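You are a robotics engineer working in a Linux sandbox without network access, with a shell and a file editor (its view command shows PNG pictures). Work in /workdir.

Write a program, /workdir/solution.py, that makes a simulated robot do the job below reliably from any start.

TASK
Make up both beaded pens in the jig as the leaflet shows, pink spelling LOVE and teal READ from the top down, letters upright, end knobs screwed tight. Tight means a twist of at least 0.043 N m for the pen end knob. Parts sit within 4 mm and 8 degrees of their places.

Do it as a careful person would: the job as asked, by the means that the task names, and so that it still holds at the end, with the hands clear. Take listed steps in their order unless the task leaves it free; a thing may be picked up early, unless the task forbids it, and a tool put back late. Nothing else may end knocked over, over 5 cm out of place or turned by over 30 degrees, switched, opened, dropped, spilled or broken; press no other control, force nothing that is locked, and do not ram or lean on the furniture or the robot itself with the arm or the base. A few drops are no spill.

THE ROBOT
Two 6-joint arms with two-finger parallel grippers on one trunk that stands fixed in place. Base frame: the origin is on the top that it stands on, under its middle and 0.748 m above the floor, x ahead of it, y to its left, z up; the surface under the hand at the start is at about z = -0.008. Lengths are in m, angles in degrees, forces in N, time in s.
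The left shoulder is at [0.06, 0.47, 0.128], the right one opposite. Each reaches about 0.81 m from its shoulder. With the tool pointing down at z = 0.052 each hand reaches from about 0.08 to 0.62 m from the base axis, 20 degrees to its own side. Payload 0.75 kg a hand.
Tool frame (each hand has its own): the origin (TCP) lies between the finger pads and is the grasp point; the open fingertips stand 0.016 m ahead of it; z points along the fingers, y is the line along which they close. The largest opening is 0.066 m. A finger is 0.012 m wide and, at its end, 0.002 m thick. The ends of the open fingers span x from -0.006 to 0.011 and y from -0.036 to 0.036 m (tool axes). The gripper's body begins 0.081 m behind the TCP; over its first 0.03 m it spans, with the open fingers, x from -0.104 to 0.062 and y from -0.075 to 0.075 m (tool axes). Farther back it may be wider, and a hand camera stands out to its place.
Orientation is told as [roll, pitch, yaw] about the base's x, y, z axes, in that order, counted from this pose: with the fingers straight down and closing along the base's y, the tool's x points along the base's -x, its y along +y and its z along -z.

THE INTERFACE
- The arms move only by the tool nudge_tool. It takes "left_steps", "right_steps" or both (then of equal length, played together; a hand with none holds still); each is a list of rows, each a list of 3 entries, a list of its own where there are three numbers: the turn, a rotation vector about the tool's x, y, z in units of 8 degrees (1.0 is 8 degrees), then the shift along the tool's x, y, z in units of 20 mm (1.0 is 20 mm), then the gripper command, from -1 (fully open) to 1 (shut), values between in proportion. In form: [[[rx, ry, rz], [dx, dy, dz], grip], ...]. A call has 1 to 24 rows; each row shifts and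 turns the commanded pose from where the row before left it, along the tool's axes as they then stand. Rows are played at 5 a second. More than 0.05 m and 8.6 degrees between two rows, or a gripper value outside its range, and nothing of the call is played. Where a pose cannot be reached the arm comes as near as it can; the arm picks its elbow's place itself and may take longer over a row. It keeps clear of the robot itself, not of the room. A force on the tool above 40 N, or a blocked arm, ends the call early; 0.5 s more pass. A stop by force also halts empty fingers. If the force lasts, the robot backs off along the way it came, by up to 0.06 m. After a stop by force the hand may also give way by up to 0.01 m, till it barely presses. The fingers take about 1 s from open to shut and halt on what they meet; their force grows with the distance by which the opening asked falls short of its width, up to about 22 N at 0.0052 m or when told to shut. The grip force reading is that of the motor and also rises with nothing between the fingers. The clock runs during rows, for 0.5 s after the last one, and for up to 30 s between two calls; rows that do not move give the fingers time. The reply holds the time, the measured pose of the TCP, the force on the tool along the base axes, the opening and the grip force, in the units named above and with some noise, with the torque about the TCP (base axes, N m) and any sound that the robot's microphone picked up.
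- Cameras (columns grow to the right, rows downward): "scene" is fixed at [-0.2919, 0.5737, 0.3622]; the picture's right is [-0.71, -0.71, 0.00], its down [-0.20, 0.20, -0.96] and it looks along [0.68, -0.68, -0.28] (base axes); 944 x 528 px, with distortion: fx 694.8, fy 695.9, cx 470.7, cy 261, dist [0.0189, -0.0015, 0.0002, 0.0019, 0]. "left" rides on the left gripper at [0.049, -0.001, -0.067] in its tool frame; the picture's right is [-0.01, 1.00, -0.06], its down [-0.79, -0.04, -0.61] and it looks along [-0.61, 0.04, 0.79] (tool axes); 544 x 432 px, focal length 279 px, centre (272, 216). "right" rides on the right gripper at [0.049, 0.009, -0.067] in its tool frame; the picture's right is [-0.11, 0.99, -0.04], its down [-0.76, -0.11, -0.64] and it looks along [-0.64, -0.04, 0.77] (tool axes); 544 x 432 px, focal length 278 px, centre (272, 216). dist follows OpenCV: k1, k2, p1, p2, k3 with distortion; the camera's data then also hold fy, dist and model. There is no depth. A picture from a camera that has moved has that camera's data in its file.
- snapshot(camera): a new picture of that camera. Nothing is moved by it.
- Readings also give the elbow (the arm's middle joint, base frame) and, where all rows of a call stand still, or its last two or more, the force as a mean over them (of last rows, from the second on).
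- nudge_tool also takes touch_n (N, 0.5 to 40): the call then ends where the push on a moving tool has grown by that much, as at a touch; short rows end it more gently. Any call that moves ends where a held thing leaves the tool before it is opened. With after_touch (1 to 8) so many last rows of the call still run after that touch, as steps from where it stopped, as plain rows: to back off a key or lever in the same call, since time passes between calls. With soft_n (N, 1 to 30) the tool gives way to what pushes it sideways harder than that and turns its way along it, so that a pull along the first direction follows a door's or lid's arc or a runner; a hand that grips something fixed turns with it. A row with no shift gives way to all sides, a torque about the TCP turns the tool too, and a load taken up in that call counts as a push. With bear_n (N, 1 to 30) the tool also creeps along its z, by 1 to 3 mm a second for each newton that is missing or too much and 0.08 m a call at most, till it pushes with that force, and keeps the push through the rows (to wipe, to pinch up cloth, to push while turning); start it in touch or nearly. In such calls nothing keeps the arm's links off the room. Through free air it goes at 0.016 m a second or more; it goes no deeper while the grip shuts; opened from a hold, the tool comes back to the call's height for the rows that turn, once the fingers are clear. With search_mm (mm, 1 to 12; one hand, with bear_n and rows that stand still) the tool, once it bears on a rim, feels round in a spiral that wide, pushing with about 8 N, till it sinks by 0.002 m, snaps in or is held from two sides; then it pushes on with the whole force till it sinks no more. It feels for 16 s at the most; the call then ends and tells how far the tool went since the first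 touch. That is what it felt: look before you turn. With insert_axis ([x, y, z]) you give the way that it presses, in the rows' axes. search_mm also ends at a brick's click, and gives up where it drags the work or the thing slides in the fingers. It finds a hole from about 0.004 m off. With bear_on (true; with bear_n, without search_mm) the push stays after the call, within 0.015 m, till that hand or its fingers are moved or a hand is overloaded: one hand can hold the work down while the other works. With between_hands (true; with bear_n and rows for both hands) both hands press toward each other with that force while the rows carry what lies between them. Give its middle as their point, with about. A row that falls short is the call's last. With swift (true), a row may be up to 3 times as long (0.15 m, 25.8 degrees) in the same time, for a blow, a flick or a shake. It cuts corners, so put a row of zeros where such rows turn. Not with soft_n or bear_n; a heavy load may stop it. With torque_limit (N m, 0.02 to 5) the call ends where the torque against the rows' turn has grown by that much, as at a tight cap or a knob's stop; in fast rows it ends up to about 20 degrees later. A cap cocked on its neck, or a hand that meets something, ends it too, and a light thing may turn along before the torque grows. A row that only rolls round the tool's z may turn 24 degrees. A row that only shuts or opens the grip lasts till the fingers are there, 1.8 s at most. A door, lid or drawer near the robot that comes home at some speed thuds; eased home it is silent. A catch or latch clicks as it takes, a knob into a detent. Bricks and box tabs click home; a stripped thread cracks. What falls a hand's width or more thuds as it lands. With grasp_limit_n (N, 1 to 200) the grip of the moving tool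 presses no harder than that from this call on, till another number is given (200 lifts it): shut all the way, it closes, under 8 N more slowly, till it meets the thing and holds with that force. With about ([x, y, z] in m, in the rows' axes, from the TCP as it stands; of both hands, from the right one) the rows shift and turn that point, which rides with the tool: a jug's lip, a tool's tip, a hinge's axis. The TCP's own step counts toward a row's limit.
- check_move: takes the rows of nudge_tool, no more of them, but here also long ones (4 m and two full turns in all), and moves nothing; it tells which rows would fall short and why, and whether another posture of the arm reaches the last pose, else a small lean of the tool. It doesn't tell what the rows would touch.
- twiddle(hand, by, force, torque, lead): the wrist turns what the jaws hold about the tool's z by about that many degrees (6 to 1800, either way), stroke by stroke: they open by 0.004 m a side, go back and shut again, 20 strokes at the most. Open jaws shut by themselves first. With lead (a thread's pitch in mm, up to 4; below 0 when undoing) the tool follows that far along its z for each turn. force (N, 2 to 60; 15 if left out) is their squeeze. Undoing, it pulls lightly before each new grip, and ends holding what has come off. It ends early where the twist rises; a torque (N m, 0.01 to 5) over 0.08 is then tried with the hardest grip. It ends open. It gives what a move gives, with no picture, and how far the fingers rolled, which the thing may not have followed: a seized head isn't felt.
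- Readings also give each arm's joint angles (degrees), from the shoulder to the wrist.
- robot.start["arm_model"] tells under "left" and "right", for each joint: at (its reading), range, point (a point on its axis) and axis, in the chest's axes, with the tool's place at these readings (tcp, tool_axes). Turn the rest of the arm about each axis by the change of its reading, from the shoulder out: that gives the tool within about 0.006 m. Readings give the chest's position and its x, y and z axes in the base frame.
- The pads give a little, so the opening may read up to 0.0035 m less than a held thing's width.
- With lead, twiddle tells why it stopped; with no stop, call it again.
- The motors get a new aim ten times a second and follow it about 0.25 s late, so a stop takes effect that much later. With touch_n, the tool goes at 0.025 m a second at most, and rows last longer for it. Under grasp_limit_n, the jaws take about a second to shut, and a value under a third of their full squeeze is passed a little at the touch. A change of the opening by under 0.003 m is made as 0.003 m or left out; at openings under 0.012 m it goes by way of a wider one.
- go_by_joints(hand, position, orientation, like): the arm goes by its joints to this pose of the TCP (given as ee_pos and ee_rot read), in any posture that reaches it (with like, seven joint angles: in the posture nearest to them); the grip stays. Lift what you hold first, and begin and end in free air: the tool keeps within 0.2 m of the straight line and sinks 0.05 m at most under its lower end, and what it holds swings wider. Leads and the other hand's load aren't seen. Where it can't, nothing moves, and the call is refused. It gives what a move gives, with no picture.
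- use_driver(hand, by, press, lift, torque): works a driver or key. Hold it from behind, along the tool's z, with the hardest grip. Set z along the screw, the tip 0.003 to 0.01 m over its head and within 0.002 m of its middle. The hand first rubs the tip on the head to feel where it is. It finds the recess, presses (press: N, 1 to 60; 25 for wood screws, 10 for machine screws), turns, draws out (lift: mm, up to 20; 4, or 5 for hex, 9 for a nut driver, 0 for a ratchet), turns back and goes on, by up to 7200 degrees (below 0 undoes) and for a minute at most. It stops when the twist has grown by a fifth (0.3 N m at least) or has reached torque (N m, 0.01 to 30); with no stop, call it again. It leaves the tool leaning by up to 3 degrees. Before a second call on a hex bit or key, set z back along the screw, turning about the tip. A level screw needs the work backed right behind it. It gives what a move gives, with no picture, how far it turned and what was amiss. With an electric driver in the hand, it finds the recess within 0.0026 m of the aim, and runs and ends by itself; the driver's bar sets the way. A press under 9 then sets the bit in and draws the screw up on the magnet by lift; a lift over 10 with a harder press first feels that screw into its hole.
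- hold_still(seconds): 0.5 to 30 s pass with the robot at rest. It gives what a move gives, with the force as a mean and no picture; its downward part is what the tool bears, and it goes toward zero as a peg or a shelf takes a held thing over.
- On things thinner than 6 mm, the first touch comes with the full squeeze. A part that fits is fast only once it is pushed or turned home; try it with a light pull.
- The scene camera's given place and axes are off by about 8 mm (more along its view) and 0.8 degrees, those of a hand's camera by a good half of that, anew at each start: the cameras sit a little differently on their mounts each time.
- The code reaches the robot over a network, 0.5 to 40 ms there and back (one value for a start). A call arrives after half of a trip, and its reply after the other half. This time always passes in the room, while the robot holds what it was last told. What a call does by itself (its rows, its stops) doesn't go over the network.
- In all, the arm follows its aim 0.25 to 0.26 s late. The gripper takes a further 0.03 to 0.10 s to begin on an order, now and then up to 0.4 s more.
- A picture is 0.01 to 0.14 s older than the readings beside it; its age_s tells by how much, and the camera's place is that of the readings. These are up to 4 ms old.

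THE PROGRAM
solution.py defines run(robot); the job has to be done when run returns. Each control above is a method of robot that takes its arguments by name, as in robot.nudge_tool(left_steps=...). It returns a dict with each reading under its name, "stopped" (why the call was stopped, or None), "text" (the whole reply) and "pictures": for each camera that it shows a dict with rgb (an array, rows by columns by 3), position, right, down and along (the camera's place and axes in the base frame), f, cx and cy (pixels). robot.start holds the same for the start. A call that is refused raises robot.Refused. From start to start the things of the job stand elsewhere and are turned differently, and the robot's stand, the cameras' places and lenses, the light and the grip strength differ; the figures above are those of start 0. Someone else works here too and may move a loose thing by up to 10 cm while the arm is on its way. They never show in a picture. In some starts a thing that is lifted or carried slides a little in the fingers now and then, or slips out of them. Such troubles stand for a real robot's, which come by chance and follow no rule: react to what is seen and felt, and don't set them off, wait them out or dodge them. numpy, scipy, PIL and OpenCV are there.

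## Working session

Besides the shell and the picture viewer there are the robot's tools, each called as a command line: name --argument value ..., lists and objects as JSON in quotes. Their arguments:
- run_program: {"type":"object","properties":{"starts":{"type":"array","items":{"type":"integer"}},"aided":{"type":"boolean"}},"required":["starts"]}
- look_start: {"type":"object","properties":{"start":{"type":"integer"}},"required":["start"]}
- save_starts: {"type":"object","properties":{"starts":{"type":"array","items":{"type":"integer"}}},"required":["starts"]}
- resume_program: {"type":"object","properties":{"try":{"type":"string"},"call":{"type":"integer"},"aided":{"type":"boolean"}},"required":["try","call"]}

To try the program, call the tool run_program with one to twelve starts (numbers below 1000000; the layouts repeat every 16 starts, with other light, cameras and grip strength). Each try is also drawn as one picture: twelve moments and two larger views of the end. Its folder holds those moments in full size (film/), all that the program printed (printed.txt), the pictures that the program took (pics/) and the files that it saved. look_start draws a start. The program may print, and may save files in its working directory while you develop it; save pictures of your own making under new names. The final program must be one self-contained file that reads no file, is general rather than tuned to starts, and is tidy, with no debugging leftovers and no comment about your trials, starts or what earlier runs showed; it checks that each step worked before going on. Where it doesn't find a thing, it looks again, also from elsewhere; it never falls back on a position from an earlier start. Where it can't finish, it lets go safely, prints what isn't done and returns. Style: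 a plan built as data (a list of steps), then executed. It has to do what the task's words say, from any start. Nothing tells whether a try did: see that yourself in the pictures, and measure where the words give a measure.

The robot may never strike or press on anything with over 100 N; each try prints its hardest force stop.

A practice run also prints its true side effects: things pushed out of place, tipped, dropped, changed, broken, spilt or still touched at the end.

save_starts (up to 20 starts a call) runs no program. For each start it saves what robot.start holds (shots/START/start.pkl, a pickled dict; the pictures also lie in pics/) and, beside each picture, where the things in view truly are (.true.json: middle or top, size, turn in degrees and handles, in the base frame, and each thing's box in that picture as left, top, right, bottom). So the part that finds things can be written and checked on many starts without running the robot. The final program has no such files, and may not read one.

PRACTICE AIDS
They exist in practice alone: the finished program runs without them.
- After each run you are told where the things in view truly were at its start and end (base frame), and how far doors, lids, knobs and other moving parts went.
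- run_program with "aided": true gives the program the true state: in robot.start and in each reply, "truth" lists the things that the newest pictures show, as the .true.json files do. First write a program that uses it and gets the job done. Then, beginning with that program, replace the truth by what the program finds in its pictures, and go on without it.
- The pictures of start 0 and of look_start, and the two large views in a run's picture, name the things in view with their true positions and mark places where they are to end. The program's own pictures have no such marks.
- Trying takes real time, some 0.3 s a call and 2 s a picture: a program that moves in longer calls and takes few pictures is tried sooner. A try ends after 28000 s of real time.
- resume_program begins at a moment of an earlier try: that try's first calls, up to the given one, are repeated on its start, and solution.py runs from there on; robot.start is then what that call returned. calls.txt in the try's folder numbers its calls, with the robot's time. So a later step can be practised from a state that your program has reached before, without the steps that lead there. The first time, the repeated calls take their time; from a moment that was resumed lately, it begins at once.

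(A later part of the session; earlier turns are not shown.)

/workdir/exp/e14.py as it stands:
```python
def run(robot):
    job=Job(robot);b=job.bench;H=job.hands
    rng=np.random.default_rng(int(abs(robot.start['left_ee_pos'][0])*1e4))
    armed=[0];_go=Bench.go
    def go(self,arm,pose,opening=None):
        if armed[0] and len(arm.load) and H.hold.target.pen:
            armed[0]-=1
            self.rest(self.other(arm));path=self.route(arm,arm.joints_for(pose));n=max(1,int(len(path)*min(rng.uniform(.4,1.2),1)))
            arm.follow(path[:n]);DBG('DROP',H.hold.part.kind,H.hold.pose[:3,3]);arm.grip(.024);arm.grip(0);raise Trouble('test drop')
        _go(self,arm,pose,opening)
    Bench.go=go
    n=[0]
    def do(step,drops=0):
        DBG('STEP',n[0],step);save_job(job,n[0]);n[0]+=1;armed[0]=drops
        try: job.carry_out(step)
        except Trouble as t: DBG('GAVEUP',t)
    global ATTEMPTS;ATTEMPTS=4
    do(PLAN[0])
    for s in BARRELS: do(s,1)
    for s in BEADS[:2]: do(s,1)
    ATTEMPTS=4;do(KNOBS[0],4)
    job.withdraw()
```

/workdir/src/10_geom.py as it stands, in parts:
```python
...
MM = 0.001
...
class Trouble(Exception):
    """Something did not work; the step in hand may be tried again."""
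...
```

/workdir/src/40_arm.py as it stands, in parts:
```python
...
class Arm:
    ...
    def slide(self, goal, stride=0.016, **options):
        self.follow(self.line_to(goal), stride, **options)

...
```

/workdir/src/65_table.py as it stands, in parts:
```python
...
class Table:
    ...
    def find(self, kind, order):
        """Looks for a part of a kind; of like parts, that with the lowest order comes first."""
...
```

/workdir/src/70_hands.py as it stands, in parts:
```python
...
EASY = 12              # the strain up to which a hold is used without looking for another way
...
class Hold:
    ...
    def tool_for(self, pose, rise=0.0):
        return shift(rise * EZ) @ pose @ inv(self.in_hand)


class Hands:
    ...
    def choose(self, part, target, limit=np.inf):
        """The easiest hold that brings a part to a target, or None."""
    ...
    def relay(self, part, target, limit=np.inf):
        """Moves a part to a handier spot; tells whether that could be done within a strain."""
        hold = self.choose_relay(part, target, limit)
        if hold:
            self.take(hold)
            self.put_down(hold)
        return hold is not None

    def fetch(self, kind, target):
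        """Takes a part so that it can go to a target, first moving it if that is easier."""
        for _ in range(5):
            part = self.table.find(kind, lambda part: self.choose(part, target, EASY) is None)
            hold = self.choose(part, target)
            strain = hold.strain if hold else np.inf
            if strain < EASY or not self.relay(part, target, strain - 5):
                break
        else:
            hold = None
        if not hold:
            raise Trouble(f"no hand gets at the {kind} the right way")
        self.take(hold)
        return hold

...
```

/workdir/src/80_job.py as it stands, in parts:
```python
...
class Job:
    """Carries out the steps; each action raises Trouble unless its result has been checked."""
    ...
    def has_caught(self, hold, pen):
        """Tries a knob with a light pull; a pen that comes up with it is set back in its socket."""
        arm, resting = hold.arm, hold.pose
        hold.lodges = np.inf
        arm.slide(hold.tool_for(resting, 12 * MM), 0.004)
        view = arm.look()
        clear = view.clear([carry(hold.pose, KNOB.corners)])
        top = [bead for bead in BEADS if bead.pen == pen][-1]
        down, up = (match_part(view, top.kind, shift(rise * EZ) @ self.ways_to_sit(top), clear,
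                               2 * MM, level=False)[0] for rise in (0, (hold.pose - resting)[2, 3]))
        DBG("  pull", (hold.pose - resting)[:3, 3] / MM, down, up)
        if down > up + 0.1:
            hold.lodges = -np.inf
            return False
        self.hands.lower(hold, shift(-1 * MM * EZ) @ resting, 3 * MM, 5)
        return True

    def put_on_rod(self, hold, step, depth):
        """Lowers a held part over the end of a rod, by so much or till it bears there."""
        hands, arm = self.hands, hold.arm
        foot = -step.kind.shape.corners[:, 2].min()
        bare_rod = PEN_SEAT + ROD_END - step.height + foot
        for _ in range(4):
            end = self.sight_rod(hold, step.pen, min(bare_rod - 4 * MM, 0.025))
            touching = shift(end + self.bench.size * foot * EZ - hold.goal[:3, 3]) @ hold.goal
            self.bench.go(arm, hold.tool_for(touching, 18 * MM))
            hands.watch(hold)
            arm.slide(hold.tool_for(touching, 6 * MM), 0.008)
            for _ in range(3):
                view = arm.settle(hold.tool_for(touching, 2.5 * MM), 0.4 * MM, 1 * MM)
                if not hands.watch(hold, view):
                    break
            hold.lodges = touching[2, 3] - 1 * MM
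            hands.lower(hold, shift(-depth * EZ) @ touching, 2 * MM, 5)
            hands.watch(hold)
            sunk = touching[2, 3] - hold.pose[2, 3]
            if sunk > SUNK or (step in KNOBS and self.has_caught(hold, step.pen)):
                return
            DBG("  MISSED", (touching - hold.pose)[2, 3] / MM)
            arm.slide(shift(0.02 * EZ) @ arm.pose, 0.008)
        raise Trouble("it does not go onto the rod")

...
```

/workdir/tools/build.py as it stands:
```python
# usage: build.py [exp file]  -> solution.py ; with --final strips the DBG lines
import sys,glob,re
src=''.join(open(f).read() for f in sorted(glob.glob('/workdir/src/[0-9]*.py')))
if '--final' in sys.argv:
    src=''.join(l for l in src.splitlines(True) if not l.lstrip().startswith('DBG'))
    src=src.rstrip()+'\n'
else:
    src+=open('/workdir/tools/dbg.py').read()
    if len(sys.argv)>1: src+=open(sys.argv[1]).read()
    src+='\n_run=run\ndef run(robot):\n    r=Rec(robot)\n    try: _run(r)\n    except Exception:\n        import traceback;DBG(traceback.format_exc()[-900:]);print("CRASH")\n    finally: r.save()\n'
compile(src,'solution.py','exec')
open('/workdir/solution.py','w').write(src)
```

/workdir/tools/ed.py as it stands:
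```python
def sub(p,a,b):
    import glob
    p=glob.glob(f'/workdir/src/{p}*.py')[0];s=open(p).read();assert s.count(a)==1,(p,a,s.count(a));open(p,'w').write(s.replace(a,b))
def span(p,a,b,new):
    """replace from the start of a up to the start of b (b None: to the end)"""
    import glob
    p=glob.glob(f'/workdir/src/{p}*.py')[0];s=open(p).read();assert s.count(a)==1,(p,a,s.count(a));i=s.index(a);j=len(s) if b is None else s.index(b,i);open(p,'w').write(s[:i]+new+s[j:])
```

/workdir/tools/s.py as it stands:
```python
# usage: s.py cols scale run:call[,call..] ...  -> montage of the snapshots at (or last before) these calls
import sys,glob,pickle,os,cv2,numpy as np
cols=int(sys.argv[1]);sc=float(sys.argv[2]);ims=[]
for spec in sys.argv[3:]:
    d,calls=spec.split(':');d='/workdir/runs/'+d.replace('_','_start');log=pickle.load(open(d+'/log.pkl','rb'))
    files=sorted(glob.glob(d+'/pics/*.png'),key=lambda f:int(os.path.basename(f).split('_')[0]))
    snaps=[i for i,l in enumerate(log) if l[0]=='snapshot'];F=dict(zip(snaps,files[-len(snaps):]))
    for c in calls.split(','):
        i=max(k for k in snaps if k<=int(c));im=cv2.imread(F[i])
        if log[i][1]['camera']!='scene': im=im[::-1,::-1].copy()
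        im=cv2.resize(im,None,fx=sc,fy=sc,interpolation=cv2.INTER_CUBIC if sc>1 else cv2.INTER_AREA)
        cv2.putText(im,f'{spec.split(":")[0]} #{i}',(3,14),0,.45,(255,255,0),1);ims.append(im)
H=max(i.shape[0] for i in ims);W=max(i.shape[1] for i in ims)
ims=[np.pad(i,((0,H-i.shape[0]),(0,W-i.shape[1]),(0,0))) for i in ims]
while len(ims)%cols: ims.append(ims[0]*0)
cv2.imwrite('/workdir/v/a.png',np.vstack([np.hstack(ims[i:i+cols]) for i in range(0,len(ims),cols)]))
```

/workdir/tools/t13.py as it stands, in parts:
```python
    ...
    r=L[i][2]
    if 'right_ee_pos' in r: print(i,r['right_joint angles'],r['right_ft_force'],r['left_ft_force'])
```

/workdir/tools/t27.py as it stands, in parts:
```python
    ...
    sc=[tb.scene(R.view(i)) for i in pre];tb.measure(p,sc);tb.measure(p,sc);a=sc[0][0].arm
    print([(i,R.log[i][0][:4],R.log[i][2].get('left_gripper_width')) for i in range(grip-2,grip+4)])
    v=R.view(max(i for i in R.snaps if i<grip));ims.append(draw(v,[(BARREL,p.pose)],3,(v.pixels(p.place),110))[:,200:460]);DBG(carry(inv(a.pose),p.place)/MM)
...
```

View /workdir/v/a.png

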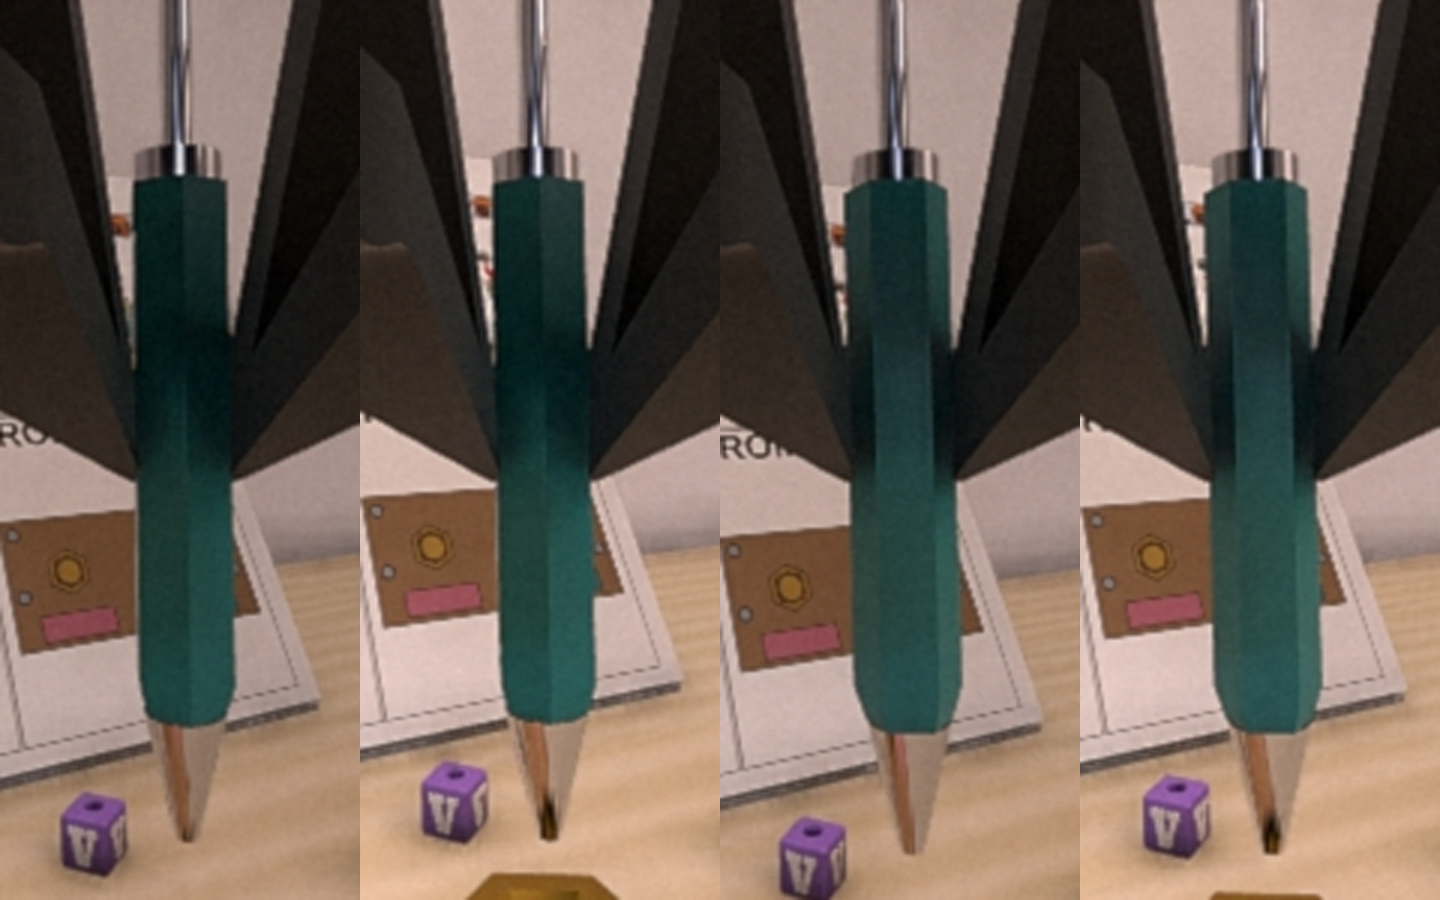

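```bash
cd /workdir && for f in runs/03[0457]_*/dbg.txt; do echo -n "$(echo $f | cut -c6-17 | sed 's/start//;s/\/.*//'):$(grep -c -E '^#[0-9]+ take .* barrel' $f)/$(grep -c ROLLED $f) "; done; echo; grep -h ROLLED runs/03[57]_*/dbg.txt | cut -c1-70 | head -20; cat tools/t18.py
```

```text
030_0:2/0 030_11:2/0 030_14:2/0 030_3:2/0 030_4:2/0 030_5:2/0 030_7:2/0 030_8:3/0 034_0:2/0 034_10:2/0 034_12:2/0 034_2:2/0 034_3:2/1 034_5:2/0 034_6:2/0 034_9:2/0 035_17:3/0 035_20:2/0 035_21:2/0 035_26:2/0 035_27:2/0 035_29:2/0 035_31:2/0 037_35:2/0 037_37:2/0 037_39:2/0 037_40:2/0 037_44:2/0 037_45:2/0 037_46:2/0 037_48:2/0 
exec(open('/workdir/tools/lib.py').read())
DBG=lambda *a:0
Table.bare=lambda s,p,sc:True
def desc(h):
    t=h.part.pose@h.grasp;g=h.tool_for(h.goal);l=lambda t:round(np.arctan2(-t[2,0],-t[2,2])/DEG)
    return f'{h.arm.hand[0].upper()}{l(t)}'+'n'*int(h.opening<.024)+'s'*int(norm(rotvec(h.grasp@h.in_hand))>.1)+(f'>{round(angle_between(g[:3,2],-EZ)/DEG)}' if abs(abs(l(t))-angle_between(g[:3,2],-EZ)/DEG)>1.6 else '')+(f'[{h.strain:.0f}]' if h.strain>8 else '')
for s in map(int,sys.argv[1:]) if sys.argv[1:] else range(16):
    b,tb=layout(s);J=Job.__new__(Job);J.bench,J.table=b,tb;H=J.hands=Hands(b,tb);out=[];t0=time.time()
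    def find(kind,order):
        p=min((p for p in tb.parts if p.kind==kind),key=order);b.open_places.append(p.place.copy());return p
    def relay(part,T,limit=np.inf):
        h=H.choose_relay(part,T,limit)
        if h: out.append(f'({part.kind.paint[:2]}:{desc(h)})');part.pose=h.goal
        else: out.append(f'({part.kind.paint[:2]}:none)')
        return h is not None
    H.take=lambda h:0
    tb.find=find;H.relay=relay
    for st in PLAN:
        if st.action in('tighten','square') or not any(p.kind==st.kind for p in tb.parts): continue
        if st.action=='free': J.free(st);continue
        T=J.target(st);h=H.fetch(st.kind,T);part=h.part
        out.append(st.kind.paint[:2]+':'+(desc(h) if h else 'XXXXX'));tb.parts.remove(part);b.tops[st.pen]=PEN_TOP
        if st.action=='start' and h:
            tips=J.on_axis(st.pen,st.height-1.5*MM)[:3,3]
            ways=[(arm,lean,sum(J.stroke(arm,hand_pose(tips,arm.bearing(tips),lean*DEG),st),[])) for arm in b.arms for lean in (0,8,15,22,29,36)]
            arm,lean,path=max(ways,key=lambda way:len(way[2])-.2*way[1]);out.append(f'<{7*len(J.stroke(h.arm,h.tool_for(h.goal,.004),st)[1])},{arm.hand[0]}{lean},{7*len(path)},{joint_room(arm.joints_for(arm.pose_at(path[len(path)//2])@shift(-.025*EZ)))/DEG:.0f}>')
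    print(s,*out,f'{time.time()-t0:.0f}s',flush=True)
```

```bash
cd /workdir && cat > exp/e15.py <<'E'

_start=Job.start
def start2(self,hold,step):
    global SUNK
    keep,SUNK=SUNK,1.0
    try: _start(self,hold,step)
    finally: SUNK=keep
Job.start=start2
E
python - <<'E'
exec(open('/workdir/tools/ed.py').read())
span('70','''        for _ in range(5):
            part = self.table.find(kind''','''        if not hold:
            raise Trouble(f"no hand gets at the {kind}''','''        for relays_left in reversed(range(5)):
            part = self.table.find(kind, lambda part: self.choose(part, target, EASY) is None)
            hold = self.choose(part, target)
            strain = hold.strain if hold else np.inf
            if strain < EASY or not (relays_left and self.relay(part, target, strain - 5)):
                break
''')
E
python tools/build.py exp/e15.py; df -h /workdir | tail -1
```

```text
/dev/vda        252G   10G   72G  13% /
```

run_program --starts '[107,108,109,110,111,112,113,115]' --aided true

```text
start 107: the program ran to its end; ended at 2528 s after 1887 calls; force stops 0; side effects: none; picture: runs/039_start107/film.png
truly, at the start (base frame, m): pink pen barrel middle [0.357, 0.234, 0.011], turned -168.0 degrees; white letter bead middle [0.413, 0.028, 0.0], turned -67.0 degrees; purple letter bead middle [0.399, -0.075, 0.0], turned 27.0 degrees; orange letter bead middle [0.386, -0.004, 0.0], turned -20.0 degrees; red letter bead middle [0.337, -0.252, 0.0], turned 61.0 degrees; teal pen barrel middle [0.406, 0.251, 0.011], turned 152.0 degrees; green letter bead middle [0.25, 0.084, 0.0], turned -129.0 degrees; yellow letter bead middle [0.394, 0.099, 0.0], turned 117.0 degrees; white letter bead middle [0.311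, 0.098, 0.0], turned 59.0 degrees; blue letter bead middle [0.351, -0.319, 0.0], turned 56.0 degrees; pen end knob middle [0.442, 0.01, 0.001], turned -62.0 degrees; pen end knob middle [0.088, 0.174, 0.001], turned 137.0 degrees; pen rest middle [0.379, 0.258, 0.001], turned -69.0 degrees; leaflet middle [0.59, 0.016, 0.128], turned -90.0 degrees; flower type block middle [0.278, 0.433, 0.005], turned -119.0 degrees; letter b type block middle [0.34, 0.477, 0.006], turned -76.0 degrees
truly, at the end (base frame, m): pink pen barrel middle [0.343, 0.05, 0.078], turned -88.0 degrees; white letter bead middle [0.343, 0.051, 0.095], turned -90.0 degrees; purple letter bead middle [0.343, 0.05, 0.108], turned -178.0 degrees; orange letter bead middle [0.342, 0.051, 0.122], turned -89.0 degrees; red letter bead middle [0.342, 0.051, 0.136], turned -180.0 degrees; teal pen barrel middle [0.346, -0.026, 0.078], turned -29.0 degrees; green letter bead middle [0.346, -0.026, 0.095], turned -88.0 degrees; yellow letter bead middle [0.345, -0.026, 0.108], turned 92.0 degrees; white letter bead middle [0.346, -0.026, 0.122], turned 92.0 degrees; blue letter bead middle [0.346, -0.026, 0.136], turned -179.0 degrees; pen end knob middle [0.346, -0.025, 0.152], turned 134.0 degrees; pen end knob middle [0.342, 0.05, 0.152], turned 155.0 degrees; letter i type block middle [0.203, 0.475, 0.006], turned -132.0 degrees; letter l type block middle [0.193, 0.54, 0.004], turned -134.0 degrees; letter s type block middle [0.273, 0.527, 0.004], turned -116.0 degrees; flower type block middle [0.278, 0.433, 0.005], turned -119.0 degrees

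start 108: the program ran to its end; ended at 2308 s after 1715 calls; force stops 0; side effects: none; picture: runs/039_start108/film.png
truly, at the start (base frame, m): pink pen barrel middle [0.227, 0.277, 0.017], turned 49.0 degrees; white letter bead middle [0.203, 0.047, 0.007], turned 150.0 degrees; purple letter bead middle [0.118, -0.073, 0.007], turned -110.0 degrees; orange letter bead middle [0.429, -0.182, 0.007], turned 172.0 degrees; red letter bead middle [0.412, -0.03, 0.007], turned -86.0 degrees; teal pen barrel middle [0.273, 0.282, 0.017], turned 112.0 degrees; green letter bead middle [0.482, -0.052, 0.007], turned 102.0 degrees; yellow letter bead middle [0.227, -0.159, 0.007], turned -133.0 degrees; white letter bead middle [0.343, 0.158, 0.007], turned 97.0 degrees; blue letter bead middle [0.252, 0.101, 0.007], turned -148.0 degrees; pen end knob middle [0.2, 0.142, 0.007], turned 168.0 degrees; pen end knob middle [0.358, 0.263, 0.007], turned 29.0 degrees; pen rest middle [0.251, 0.297, 0.007], turned -84.0 degrees; leaflet middle [0.615, 0.035, 0.126], turned -83.0 degrees; flower type block middle [0.304, 0.439, 0.011], turned -52.0 degrees; letter i type block middle [0.191, 0.479, 0.01], turned -75.0 degrees
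truly, at the end (base frame, m): pink pen barrel middle [0.355, 0.077, 0.086], turned -148.0 degrees; white letter bead middle [0.355, 0.076, 0.103], turned -177.0 degrees; purple letter bead middle [0.355, 0.076, 0.118], turned -177.0 degrees; orange letter bead middle [0.355, 0.076, 0.132], turned -87.0 degrees; red letter bead middle [0.355, 0.076, 0.146], turned 3.0 degrees; teal pen barrel middle [0.362, -0.002, 0.086], turned 37.0 degrees; green letter bead middle [0.362, -0.002, 0.103], turned -170.0 degrees; yellow letter bead middle [0.361, -0.002, 0.118], turned -174.0 degrees; white letter bead middle [0.362, -0.002, 0.132], turned -174.0 degrees; blue letter bead middle [0.362, -0.002, 0.146], turned -87.0 degrees; pen end knob middle [0.355, 0.076, 0.162], turned -175.0 degrees; pen end knob middle [0.362, -0.002, 0.162], turned 111.0 degrees; letter i type block middle [0.191, 0.479, 0.01], turned -75.0 degrees; letter s type block middle [0.253, 0.565, 0.012], turned -29.0 degrees; letter l type block middle [0.197, 0.563, 0.011], turned -125.0 degrees; letter b type block middle [0.326, 0.511, 0.011], turned -46.0 degrees
seat the teal barrel (teal pen): the left hand bears on something

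start 109: the program ran to its end; ended at 2383 s after 1807 calls; force stops 0; side effects: none; picture: runs/039_start109/film.png
truly, at the start (base frame, m): pink pen barrel middle [0.201, 0.147, 0.012], turned 97.0 degrees; white letter bead middle [0.363, -0.142, 0.002], turned 60.0 degrees; purple letter bead middle [0.47, -0.171, 0.002], turned -62.0 degrees; orange letter bead middle [0.298, -0.247, 0.002], turned 147.0 degrees; red letter bead middle [0.418, -0.162, 0.002], turned -22.0 degrees; teal pen barrel middle [0.25, 0.153, 0.012], turned 97.0 degrees; green letter bead middle [0.432, -0.049, 0.002], turned -65.0 degrees; yellow letter bead middle [0.382, -0.207, 0.002], turned -74.0 degrees; white letter bead middle [0.178, 0.04, 0.002], turned 77.0 degrees; blue letter bead middle [0.112, -0.208, 0.002], turned 42.0 degrees; pen end knob middle [0.345, 0.15, 0.003], turned -44.0 degrees; pen end knob middle [0.369, 0.328, 0.003], turned -5.0 degrees; pen rest middle [0.22, 0.177, 0.002], turned -85.0 degrees; leaflet middle [0.614, -0.06, 0.127], turned -91.0 degrees; flower type block middle [0.279, 0.406, 0.006], turned -113.0 degrees; letter b type block middle [0.37, 0.426, 0.006], turned -79.0 degrees
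truly, at the end (base frame, m): pink pen barrel middle [0.353, 0.02, 0.086], turned -91.0 degrees; white letter bead middle [0.354, 0.02, 0.104], turned -90.0 degrees; purple letter bead middle [0.353, 0.02, 0.119], turned 2.0 degrees; orange letter bead middle [0.354, 0.02, 0.134], turned 91.0 degrees; red letter bead middle [0.354, 0.02, 0.149], turned -3.0 degrees; teal pen barrel middle [0.352, -0.063, 0.086], turned -31.0 degrees; green letter bead middle [0.352, -0.063, 0.104], turned -93.0 degrees; yellow letter bead middle [0.352, -0.063, 0.119], turned -94.0 degrees; white letter bead middle [0.353, -0.063, 0.134], turned 88.0 degrees; blue letter bead middle [0.352, -0.063, 0.149], turned -3.0 degrees; pen end knob middle [0.355, 0.019, 0.166], turned -16.0 degrees; pen end knob middle [0.353, -0.063, 0.166], turned 84.0 degrees; letter l type block middle [0.243, 0.517, 0.007], turned -117.0 degrees; letter i type block middle [0.229, 0.435, 0.005], turned -89.0 degrees; letter s type block middle [0.312, 0.512, 0.007], turned -84.0 degrees; letter x type block middle [0.243, 0.581, 0.006], turned -104.0 degrees

start 110: the program ran to its end; ended at 2204 s after 1624 calls; force stops 0; side effects: none; picture: runs/039_start110/film.png
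truly, at the start (base frame, m): pink pen barrel middle [0.297, 0.114, 0.01], turned -89.0 degrees; white letter bead middle [0.406, 0.003, -0.001], turned -30.0 degrees; purple letter bead middle [0.444, -0.337, -0.001], turned -44.0 degrees; orange letter bead middle [0.356, -0.014, -0.001], turned 26.0 degrees; red letter bead middle [0.333, -0.443, -0.001], turned -135.0 degrees; teal pen barrel middle [0.34, 0.101, 0.01], turned -87.0 degrees; green letter bead middle [0.213, -0.025, -0.001], turned 38.0 degrees; yellow letter bead middle [0.33, -0.331, -0.001], turned 127.0 degrees; white letter bead middle [0.306, -0.166, -0.001], turned 88.0 degrees; blue letter bead middle [0.411, -0.044, -0.001], turned -74.0 degrees; pen end knob middle [0.45, -0.037, -0.001], turned 44.0 degrees; pen end knob middle [0.422, 0.252, -0.001], turned 148.0 degrees; pen rest middle [0.323, 0.119, 0.0], turned -105.0 degrees; flower type block middle [0.254, 0.305, 0.003], turned -60.0 degrees; leaflet middle [0.608, -0.122, 0.134], turned -84.0 degrees; letter b type block middle [0.316, 0.351, 0.003], turned -68.0 degrees
truly, at the end (base frame, m): pink pen barrel middle [0.351, -0.064, 0.076], turned -150.0 degrees; white letter bead middle [0.351, -0.064, 0.093], turned -91.0 degrees; purple letter bead middle [0.351, -0.064, 0.107], turned -1.0 degrees; orange letter bead middle [0.351, -0.065, 0.121], turned 0.0 degrees; red letter bead middle [0.351, -0.065, 0.134], turned -87.0 degrees; teal pen barrel middle [0.358, -0.141, 0.076], turned -31.0 degrees; green letter bead middle [0.358, -0.141, 0.093], turned 92.0 degrees; yellow letter bead middle [0.357, -0.141, 0.107], turned -89.0 degrees; white letter bead middle [0.357, -0.141, 0.121], turned -178.0 degrees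; blue letter bead middle [0.358, -0.141, 0.134], turned 93.0 degrees; pen end knob middle [0.357, -0.141, 0.15], turned -6.0 degrees; pen end knob middle [0.351, -0.065, 0.15], turned -52.0 degrees; letter s type block middle [0.251, 0.411, 0.003], turned -35.0 degrees; heart type block middle [0.339, 0.433, 0.003], turned -98.0 degrees; letter r type block middle [0.382, 0.506, 0.003], turned -73.0 degrees; letter i type block middle [0.203, 0.333, 0.004], turned -124.0 degrees

start 111: the program ran to its end; ended at 2332 s after 1744 calls; force stops 0; side effects: none; picture: runs/039_start111/film.png
truly, at the start (base frame, m): pink pen barrel middle [0.221, 0.12, 0.018], turned -78.0 degrees; white letter bead middle [0.274, -0.041, 0.007], turned -161.0 degrees; purple letter bead middle [0.241, -0.181, 0.007], turned 100.0 degrees; orange letter bead middle [0.434, -0.305, 0.007], turned 73.0 degrees; red letter bead middle [0.364, -0.329, 0.007], turned 2.0 degrees; teal pen barrel middle [0.268, 0.12, 0.018], turned -78.0 degrees; green letter bead middle [0.156, -0.146, 0.007], turned -106.0 degrees; yellow letter bead middle [0.127, 0.073, 0.007], turned 168.0 degrees; white letter bead middle [0.467, -0.124, 0.007], turned 93.0 degrees; blue letter bead middle [0.321, -0.12, 0.007], turned 82.0 degrees; pen end knob middle [0.473, 0.204, 0.008], turned -73.0 degrees; pen end knob middle [0.404, 0.347, 0.008], turned -60.0 degrees; pen rest middle [0.245, 0.138, 0.007], turned -91.0 degrees; leaflet middle [0.606, -0.008, 0.131], turned -91.0 degrees; flower type block middle [0.294, 0.404, 0.01], turned -108.0 degrees
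truly, at the end (base frame, m): pink pen barrel middle [0.351, 0.027, 0.096], turned 90.0 degrees; white letter bead middle [0.351, 0.027, 0.115], turned 89.0 degrees; purple letter bead middle [0.352, 0.027, 0.131], turned 89.0 degrees; orange letter bead middle [0.351, 0.027, 0.147], turned 179.0 degrees; red letter bead middle [0.351, 0.026, 0.163], turned 180.0 degrees; teal pen barrel middle [0.353, -0.062, 0.096], turned -31.0 degrees; green letter bead middle [0.354, -0.062, 0.115], turned -1.0 degrees; white letter bead middle [0.353, -0.062, 0.147], turned 179.0 degrees; blue letter bead middle [0.353, -0.062, 0.163], turned 89.0 degrees; pen end knob middle [0.354, -0.062, 0.181], turned 106.0 degrees; pen end knob middle [0.351, 0.027, 0.181], turned -174.0 degrees; letter l type block middle [0.225, 0.514, 0.011], turned -98.0 degrees; letter i type block middle [0.228, 0.447, 0.011], turned -86.0 degrees; letter x type block middle [0.209, 0.569, 0.01], turned -90.0 degrees; letter s type block middle [0.298, 0.501, 0.01], turned -123.0 degrees; letter i type block middle [0.283, 0.567, 0.011], turned -39.0 degrees
seat the pink barrel (pink pen): it does not go into its socket

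start 112: the program ran to its end; ended at 2295 s after 1654 calls; force stops 0; side effects: none; picture: runs/039_start112/film.png
truly, at the start (base frame, m): pink pen barrel middle [0.219, 0.216, 0.009], turned 60.0 degrees; white letter bead middle [0.416, -0.089, -0.001], turned 51.0 degrees; purple letter bead middle [0.395, 0.001, -0.001], turned -97.0 degrees; orange letter bead middle [0.423, -0.21, -0.001], turned -150.0 degrees; red letter bead middle [0.253, 0.038, -0.001], turned 59.0 degrees; teal pen barrel middle [0.264, 0.192, 0.009], turned 60.0 degrees; green letter bead middle [0.319, -0.296, -0.001], turned -31.0 degrees; yellow letter bead middle [0.438, -0.115, -0.001], turned -24.0 degrees; white letter bead middle [0.353, -0.2, -0.001], turned 82.0 degrees; blue letter bead middle [0.264, -0.013, -0.001], turned 2.0 degrees; pen end knob middle [0.407, 0.035, 0.0], turned -68.0 degrees; pen end knob middle [0.398, 0.183, 0.0], turned -37.0 degrees; leaflet middle [0.589, 0.005, 0.122], turned -93.0 degrees; pen rest middle [0.251, 0.221, -0.001], turned -119.0 degrees; flower type block middle [0.286, 0.389, 0.003], turned -103.0 degrees; letter b type block middle [0.359, 0.414, 0.004], turned -97.0 degrees
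truly, at the end (base frame, m): pink pen barrel middle [0.351, 0.0, 0.08], turned -89.0 degrees; white letter bead middle [0.353, -0.081, 0.126], turned -179.0 degrees; purple letter bead middle [0.352, 0.0, 0.112], turned -91.0 degrees; orange letter bead middle [0.353, 0.0, 0.126], turned -1.0 degrees; red letter bead middle [0.353, 0.0, 0.141], turned 89.0 degrees; teal pen barrel middle [0.352, -0.08, 0.08], turned -27.0 degrees; green letter bead middle [0.353, -0.08, 0.097], turned 93.0 degrees; yellow letter bead middle [0.353, -0.08, 0.112], turned -180.0 degrees; white letter bead middle [0.351, 0.0, 0.097], turned 89.0 degrees; blue letter bead middle [0.354, -0.08, 0.141], turned 89.0 degrees; pen end knob middle [0.353, -0.001, 0.157], turned -127.0 degrees; pen end knob middle [0.354, -0.08, 0.157], turned 146.0 degrees; letter l type block middle [0.213, 0.482, 0.003], turned -83.0 degrees; letter x type block middle [0.21, 0.539, 0.003], turned -41.0 degrees; letter s type block middle [0.281, 0.471, 0.004], turned -63.0 degrees; letter i type block middle [0.282, 0.561, 0.004], turned -100.0 degrees

start 113: the program ran to its end; ended at 1970 s after 1554 calls; force stops 0; side effects: none; picture: runs/039_start113/film.png
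truly, at the start (base frame, m): pink pen barrel middle [0.288, -0.1, 0.015], turned -68.0 degrees; white letter bead middle [0.243, -0.509, 0.005], turned 44.0 degrees; purple letter bead middle [0.298, -0.205, 0.005], turned 1.0 degrees; orange letter bead middle [0.276, -0.361, 0.005], turned -5.0 degrees; red letter bead middle [0.281, -0.405, 0.005], turned -97.0 degrees; teal pen barrel middle [0.336, -0.082, 0.015], turned -68.0 degrees; green letter bead middle [0.372, -0.232, 0.005], turned 122.0 degrees; yellow letter bead middle [0.234, -0.446, 0.005], turned 175.0 degrees; white letter bead middle [0.459, -0.326, 0.005], turned -61.0 degrees; blue letter bead middle [0.208, -0.325, 0.005], turned -102.0 degrees; pen end knob middle [0.44, -0.464, 0.006], turned -42.0 degrees; pen end knob middle [0.428, -0.193, 0.006], turned 107.0 degrees; flower type block middle [0.255, 0.087, 0.009], turned -98.0 degrees; pen rest middle [0.306, -0.076, 0.005], turned -69.0 degrees; letter b type block middle [0.338, 0.12, 0.009], turned -91.0 degrees; letter i type block middle [0.188, 0.109, 0.009], turned -74.0 degrees
truly, at the end (base frame, m): pink pen barrel middle [0.341, -0.305, 0.092], turned -31.0 degrees; white letter bead middle [0.341, -0.305, 0.11], turned -179.0 degrees; purple letter bead middle [0.342, -0.306, 0.126], turned 1.0 degrees; orange letter bead middle [0.342, -0.306, 0.141], turned 2.0 degrees; teal pen barrel middle [0.346, -0.391, 0.092], turned 92.0 degrees; green letter bead middle [0.347, -0.39, 0.11], turned -178.0 degrees; yellow letter bead middle [0.347, -0.39, 0.126], turned -88.0 degrees; white letter bead middle [0.347, -0.39, 0.141], turned -89.0 degrees; blue letter bead middle [0.346, -0.39, 0.157], turned 91.0 degrees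; pen end knob middle [0.346, -0.39, 0.174], turned -66.0 degrees; spacing bar middle [0.218, 0.581, 0.005], turned -88.0 degrees; spacing bar middle [0.264, 0.584, 0.005], turned -85.0 degrees; type chase middle [0.251, 0.41, 0.006], turned -142.0 degrees; spacing bar middle [0.172, 0.578, 0.005], turned -84.0 degrees; side stick middle [0.31, 0.586, 0.007], turned 4.0 degrees; letter i type block middle [0.26, 0.239, 0.009], turned -99.0 degrees

start 115: the program ran to its end; ended at 2217 s after 1756 calls; force stops 0; side effects: none; picture: runs/039_start115/film.png
truly, at the start (base frame, m): pink pen barrel middle [0.251, 0.244, 0.012], turned 82.0 degrees; white letter bead middle [0.322, -0.133, 0.001], turned -158.0 degrees; purple letter bead middle [0.361, 0.133, 0.001], turned -132.0 degrees; orange letter bead middle [0.422, -0.179, 0.001], turned 169.0 degrees; red letter bead middle [0.446, -0.059, 0.001], turned 126.0 degrees; teal pen barrel middle [0.296, 0.222, 0.012], turned 67.0 degrees; green letter bead middle [0.37, -0.159, 0.001], turned 126.0 degrees; yellow letter bead middle [0.522, -0.216, 0.001], turned 26.0 degrees; white letter bead middle [0.4, -0.079, 0.001], turned 18.0 degrees; blue letter bead middle [0.305, 0.123, 0.001], turned -104.0 degrees; pen end knob middle [0.407, 0.107, 0.002], turned -91.0 degrees; pen end knob middle [0.068, 0.193, 0.002], turned -32.0 degrees; pen rest middle [0.284, 0.253, 0.001], turned -110.0 degrees; leaflet middle [0.594, 0.099, 0.126], turned -84.0 degrees; letter i type block middle [0.187, 0.446, 0.006], turned -94.0 degrees; letter e type block middle [0.377, 0.536, 0.005], turned -126.0 degrees
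truly, at the end (base frame, m): pink pen barrel middle [0.339, 0.05, 0.085], turned -27.0 degrees; white letter bead middle [0.339, 0.05, 0.103], turned 95.0 degrees; purple letter bead middle [0.339, 0.05, 0.118], turned -172.0 degrees; orange letter bead middle [0.339, 0.05, 0.133], turned -86.0 degrees; red letter bead middle [0.339, 0.05, 0.148], turned 94.0 degrees; teal pen barrel middle [0.347, -0.034, 0.085], turned -27.0 degrees; green letter bead middle [0.347, -0.034, 0.103], turned -86.0 degrees; yellow letter bead middle [0.347, -0.034, 0.118], turned 94.0 degrees; white letter bead middle [0.347, -0.034, 0.133], turned 4.0 degrees; blue letter bead middle [0.347, -0.034, 0.148], turned -86.0 degrees; pen end knob middle [0.339, 0.05, 0.164], turned 42.0 degrees; pen end knob middle [0.347, -0.034, 0.164], turned -138.0 degrees; letter s type block middle [0.245, 0.52, 0.006], turned -41.0 degrees; letter l type block middle [0.177, 0.511, 0.006], turned -95.0 degrees; letter i type block middle [0.187, 0.446, 0.006], turned -94.0 degrees; letter i type block middle [0.224, 0.576, 0.006], turned -37.0 degrees
```

```bash
cd /workdir && for s in 107 108 109 110 111 112 113 115; do echo == $s; grep -B1 -A1 "  pull" runs/039_start$s/dbg.txt | grep -v '^--' | awk '/lower/{printf "L %s..%s ", $3,$NF; next} {printf "%s ", $0}'; echo; grep squared runs/039_start$s/dbg.txt | cut -c15- | tr '\n' ' '; echo; done; grep -B8 -A6 TROUBLE runs/039_start108/dbg.txt | cut -c1-200;  grep -B6 -A6 TROUBLE runs/039_start111/dbg.txt | cut -c1-250
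```

```text
== 107
L 8.8/0.0/0..3.9/0.9/6 #865   pull [-1.737 2.825 4.184] 0.846 0.822 L 5.2/0.0/0..1.2/1.5/6 L 9.0/0.0/0..4.1/0.6/6 #1255   pull [-1.058 1.846 1.35] 0.76 0.758 L 2.4/0.0/0..1.2/2.0/6 
d pin:-1 whi:-3 pur:-1 ora:-2 red:-3 pen:-28 d tea:-2 gre:-1 yel:-1 whi:-1 blu:-2 pen:41 
== 108
L 8.7/0.0/0..2.5/0.8/5 #861   pull [-1.345 1.501 5.456] 0.813 0.83 L 6.5/0.0/0..1.5/1.5/5 L 9.1/0.0/0..2.4/1.1/5 #1183   pull [-1.157 2.621 7.842] 0.56 0.826 L 8.8/0.0/0..1.3/1.0/7 
d pin:-3 whi:-2 pur:-2 ora:-2 red:-2 pen:0 d tea:2 gre:5 yel:1 whi:1 blu:-2 pen:16 
== 109
L 8.4/0.0/0..2.2/2.7/10 #811   pull [-0.338 0.945 9.577] 0.239 0.828 L 10.6/0.0/0..1.3/0.9/5 L 8.5/0.0/0..3.3/1.1/7 #1234   pull [-1.22 2.418 6.344] 0.444 0.837 L 7.3/0.0/0..1.1/0.5/6 
d pin:0 whi:1 pur:3 ora:2 red:-2 pen:-15 d tea:0 gre:-2 yel:-3 whi:-1 blu:-2 pen:-5 
== 110
L 7.8/0.0/0..2.5/0.5/7 #760   pull [-0.655 3.449 3.924] 0.745 0.743 L 4.9/0.0/0..1.0/2.2/5 L 8.4/0.0/0..2.8/1.4/6 #1162   pull [-0.324 -0.403 5.738] 0.64 0.783 L 6.7/0.0/0..1.2/0.7/5 
d pin:-4 whi:-5 pur:-5 ora:-4 red:-1 pen:34 d tea:-5 gre:-2 yel:-3 whi:-2 blu:-1 pen:-10 
== 111
#870   watch SLID  15.8 0.925 [0.98 0.026 14.681] [1.408 0.075] [0.316 0.024 -0.107] [-0.001 2.106 0.] #872   pull [-0.742 1.118 0.262] 0.849 0.854 L 1.3/0.0/0..1.2/1.4/4 #1245   watch SLID  15.8 0.781 [1.95 0.017 14.147] [1.582 0.26] [0.222 0.095 -0.087] [0.002 4.564 0.005] #1247   pull [-0.55 1.475 10.427] 0.208 0.805 L 11.4/0.0/0..0.8/0.9/8 
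d pin:-1 whi:-2 pur:-2 ora:-2 red:-1 pen:5 d tea:-2 gre:-2 yel:-3 whi:-2 blu:-2 pen:15 
== 112
L 8.7/0.0/0..1.4/0.1/6 #832   pull [-0.273 0.565 6.614] 0.775 0.799 L 7.6/0.0/0..0.8/0.7/7 L 8.8/0.0/0..1.6/1.0/8 #1232   pull [-2.293 3.02 5.952] 0.819 0.807 L 7.0/0.0/0..0.8/2.0/6 
d pin:-0 whi:-2 pur:-2 ora:-2 red:-2 pen:-38 d tea:2 gre:2 yel:-1 whi:-0 blu:-2 pen:-35 
== 113
L 8.3/0.0/0..1.3/1.1/6 #819   pull [0.191 -0.71 9.66] 0.609 0.816 L 10.7/0.0/0..1.1/0.2/5 L 9.4/0.0/0..0.2/0.1/1 #1114   pull [-0.516 -0.007 10.921] 0.54 0.902 L 11.9/0.0/0..1.2/0.5/6 
d pin:-4 whi:-2 pur:-2 ora:-1 red:-1 pen:19 d tea:-1 gre:-1 yel:-1 whi:-2 blu:-2 pen:21 
== 115
L 9.0/0.0/0..2.8/0.8/6 #833   pull [-2.462 1.988 5.906] 0.764 0.792 L 6.9/0.0/0..0.7/0.2/6 L 9.4/0.0/0..3.0/0.2/5 #1226   pull [-0.957 0.528 10.481] 0.265 0.825 L 11.5/0.0/0..0.8/2.4/7 
d pin:-3 whi:-1 pur:2 ora:-2 red:-2 pen:36 d tea:-3 gre:-2 yel:-2 whi:-2 blu:-2 pen:36 
#166   examine teal barrel 90 [0.268 0.308 0.018] 0.798 0.892 0.786
#166 confirm teal barrel [0.268 0.308 0.018] 90.207 0.786
#166 take teal barrel left 0.025 [51.276 14.183 118.653 -16.47 73.052 -21.472] [71.326 27.063 103.754 -91.044 38.284 122.47] 5.45
#169   close in 0.839 [0.268 0.309 0.019]
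#174   close in 0.844 [0.268 0.309 0.019]
#182   watch   11.6 0.808 [3.546 0. 14.702] [1.552 0.322] [0.769 -0.009 -0.312] [0.084 -1.207 -0.141]
#185   watch SLID ROLLED 11. 0.678 [4.315 -0.009 14.389] [1.943 3.076] [-2.102 -0.361 -0.274] [-0.293 11.1 0.3]
#187   watch SLID  10.4 0.756 [2.213 -0.369 14.115] [1.82 2.176] [1.148 0.489 1.193] [0.218 -6.965 -0.481]
#202 TROUBLE seat the teal barrel (teal pen) the left hand bears on something
#214   lower 6.7/0.0/0 3.9/0.7/-1 1.6/0.8/-1 1.6/0.8/1 1.5/0.9/4 1.0/0.9/3 0.1/0.8/4
#220   check 0. True [-4.218 -4.648 -6.039]
#222   check 0.007 True [1.043 -5.548 1.661]
#225   check 0. True [2.852 0.41 -5.084]
#227   check 0. True [-6.49 -2.07 -6.706]
#231   check 0. True [3.666 -5.137 -5.912]
#108 confirm pink barrel [0.227 0.143 0.019] 91.097 0.867
#108 take pink barrel left 0.028 [69.603 31.597 88.706 -12.791 89.841 -19.101] [41.829 23.265 109.752 92.356 42.118 -123.327] 5.533
#111   close in 0.806 [0.227 0.146 0.02]
#114   close in 0.82 [0.227 0.146 0.02]
#122   watch   13.3 0.862 [4.084 0. 13.419] [1.197 0.658] [0.284 -0.114 -0.217] [0.175 -0.766 -0.317]
#132   lower 24.6/0.0/0 20.3/0.2/1 17.4/1.5/3 17.4/1.7/8
#132 TROUBLE seat the pink barrel (pink pen) it does not go into its socket
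#138   watch SLID ROLLED 11.7 0.887 [4.368 -0.114 13.202] [3.269 3.208] [0.235 -0.059 0.374] [-0.452 1.795 0.816]
#141   lower 6.1/0.0/0 4.7/0.3/0 0.6/1.1/-0
#146   check 0.009 True [3.391 5.02 -6.831]
#148   check 0. True [2.752 1.759 -4.594]
#150   check 0. True [-4.291 -5.327 -5.419]
#153   check 0.039 True [-2.216 1.58 -1.585]
```

```bash
cd /workdir && python - <<'E'
exec(open('/workdir/tools/ed.py').read())
sub('80','''        arm.slide(hold.tool_for(resting, 12 * MM), 0.004)
''','''        for _ in range(4):
            if (hold.pose - resting)[2, 3] < 10 * MM:
                arm.slide(hold.tool_for(resting, 13 * MM), 0.004)
''')
import pickle,numpy as np
L=pickle.load(open('runs/039_start108/log.pkl','rb'))
for i in range(183,204):
    d=L[i][2]
    if 'left_ee_pos' in d: print(i,d['left_ee_pos'],d['left_ft_force'],d['left_gripper_width'],d['left_joint angles'])
E
python tools/s.py 5 0.55 039_108:185,187,192,197,202
```

```text
183 [0.2952, 0.0239, 0.2377] [0.0, 1.2, 0.0] 0.011 [77.8, 6.5, 0.0, 98.3, -60.9, 51.0, 86.2]
184 [0.3502, 0.0013, 0.1269] [0.1, 1.3, 1.2] 0.011 [70.9, 20.8, 0.0, 100.0, -75.5, 38.8, 103.5]
186 [0.3451, -0.0056, 0.127] [-0.3, -1.4, 1.8] 0.0104 [78.6, 37.4, 0.0, 78.7, -73.9, 74.7, 116.5]
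188 [0.3496, -0.004, 0.1291] [-0.6, 0.7, -1.9] 0.0104 [76.9, 35.9, 0.0, 76.5, -66.5, 72.8, 109.7]
190 [0.3452, -0.0061, 0.1239] [-0.4, -0.2, 1.5] 0.0104 [77.5, 36.4, 0.0, 76.9, -66.9, 72.7, 111.4]
192 [0.3486, -0.0041, 0.12] [-0.1, -1.7, 0.6] 0.0104 [77.0, 36.6, 0.0, 77.1, -66.9, 72.3, 110.8]
194 [0.3454, -0.0058, 0.1201] [0.7, -0.2, 1.1] 0.0104 [77.4, 36.6, 0.0, 77.1, -66.9, 72.4, 111.4]
196 [0.3475, -0.0041, 0.1199] [0.1, 1.2, -0.1] 0.0104 [77.2, 36.6, 0.0, 77.2, -67.0, 72.6, 111.3]
198 [0.3465, -0.0057, 0.1194] [0.2, -0.8, 0.8] 0.0104 [77.4, 36.7, 0.0, 77.2, -67.3, 72.4, 111.5]
200 [0.347, -0.0063, 0.1079] [-2.1, 0.9, 5.6] 0.0104 [77.4, 37.8, 0.0, 77.9, -68.1, 71.6, 113.2]
202 [0.3467, -0.0066, 0.1075] [-3.5, 2.9, 11.0] 0.0104 [77.4, 37.8, 0.0, 77.9, -68.3, 71.6, 113.5]
203 [0.3469, -0.0037, 0.1058] [-0.2, -0.1, -2.5] 0.0104 [77.2, 37.9, 0.0, 77.4, -66.6, 72.1, 112.4]
```

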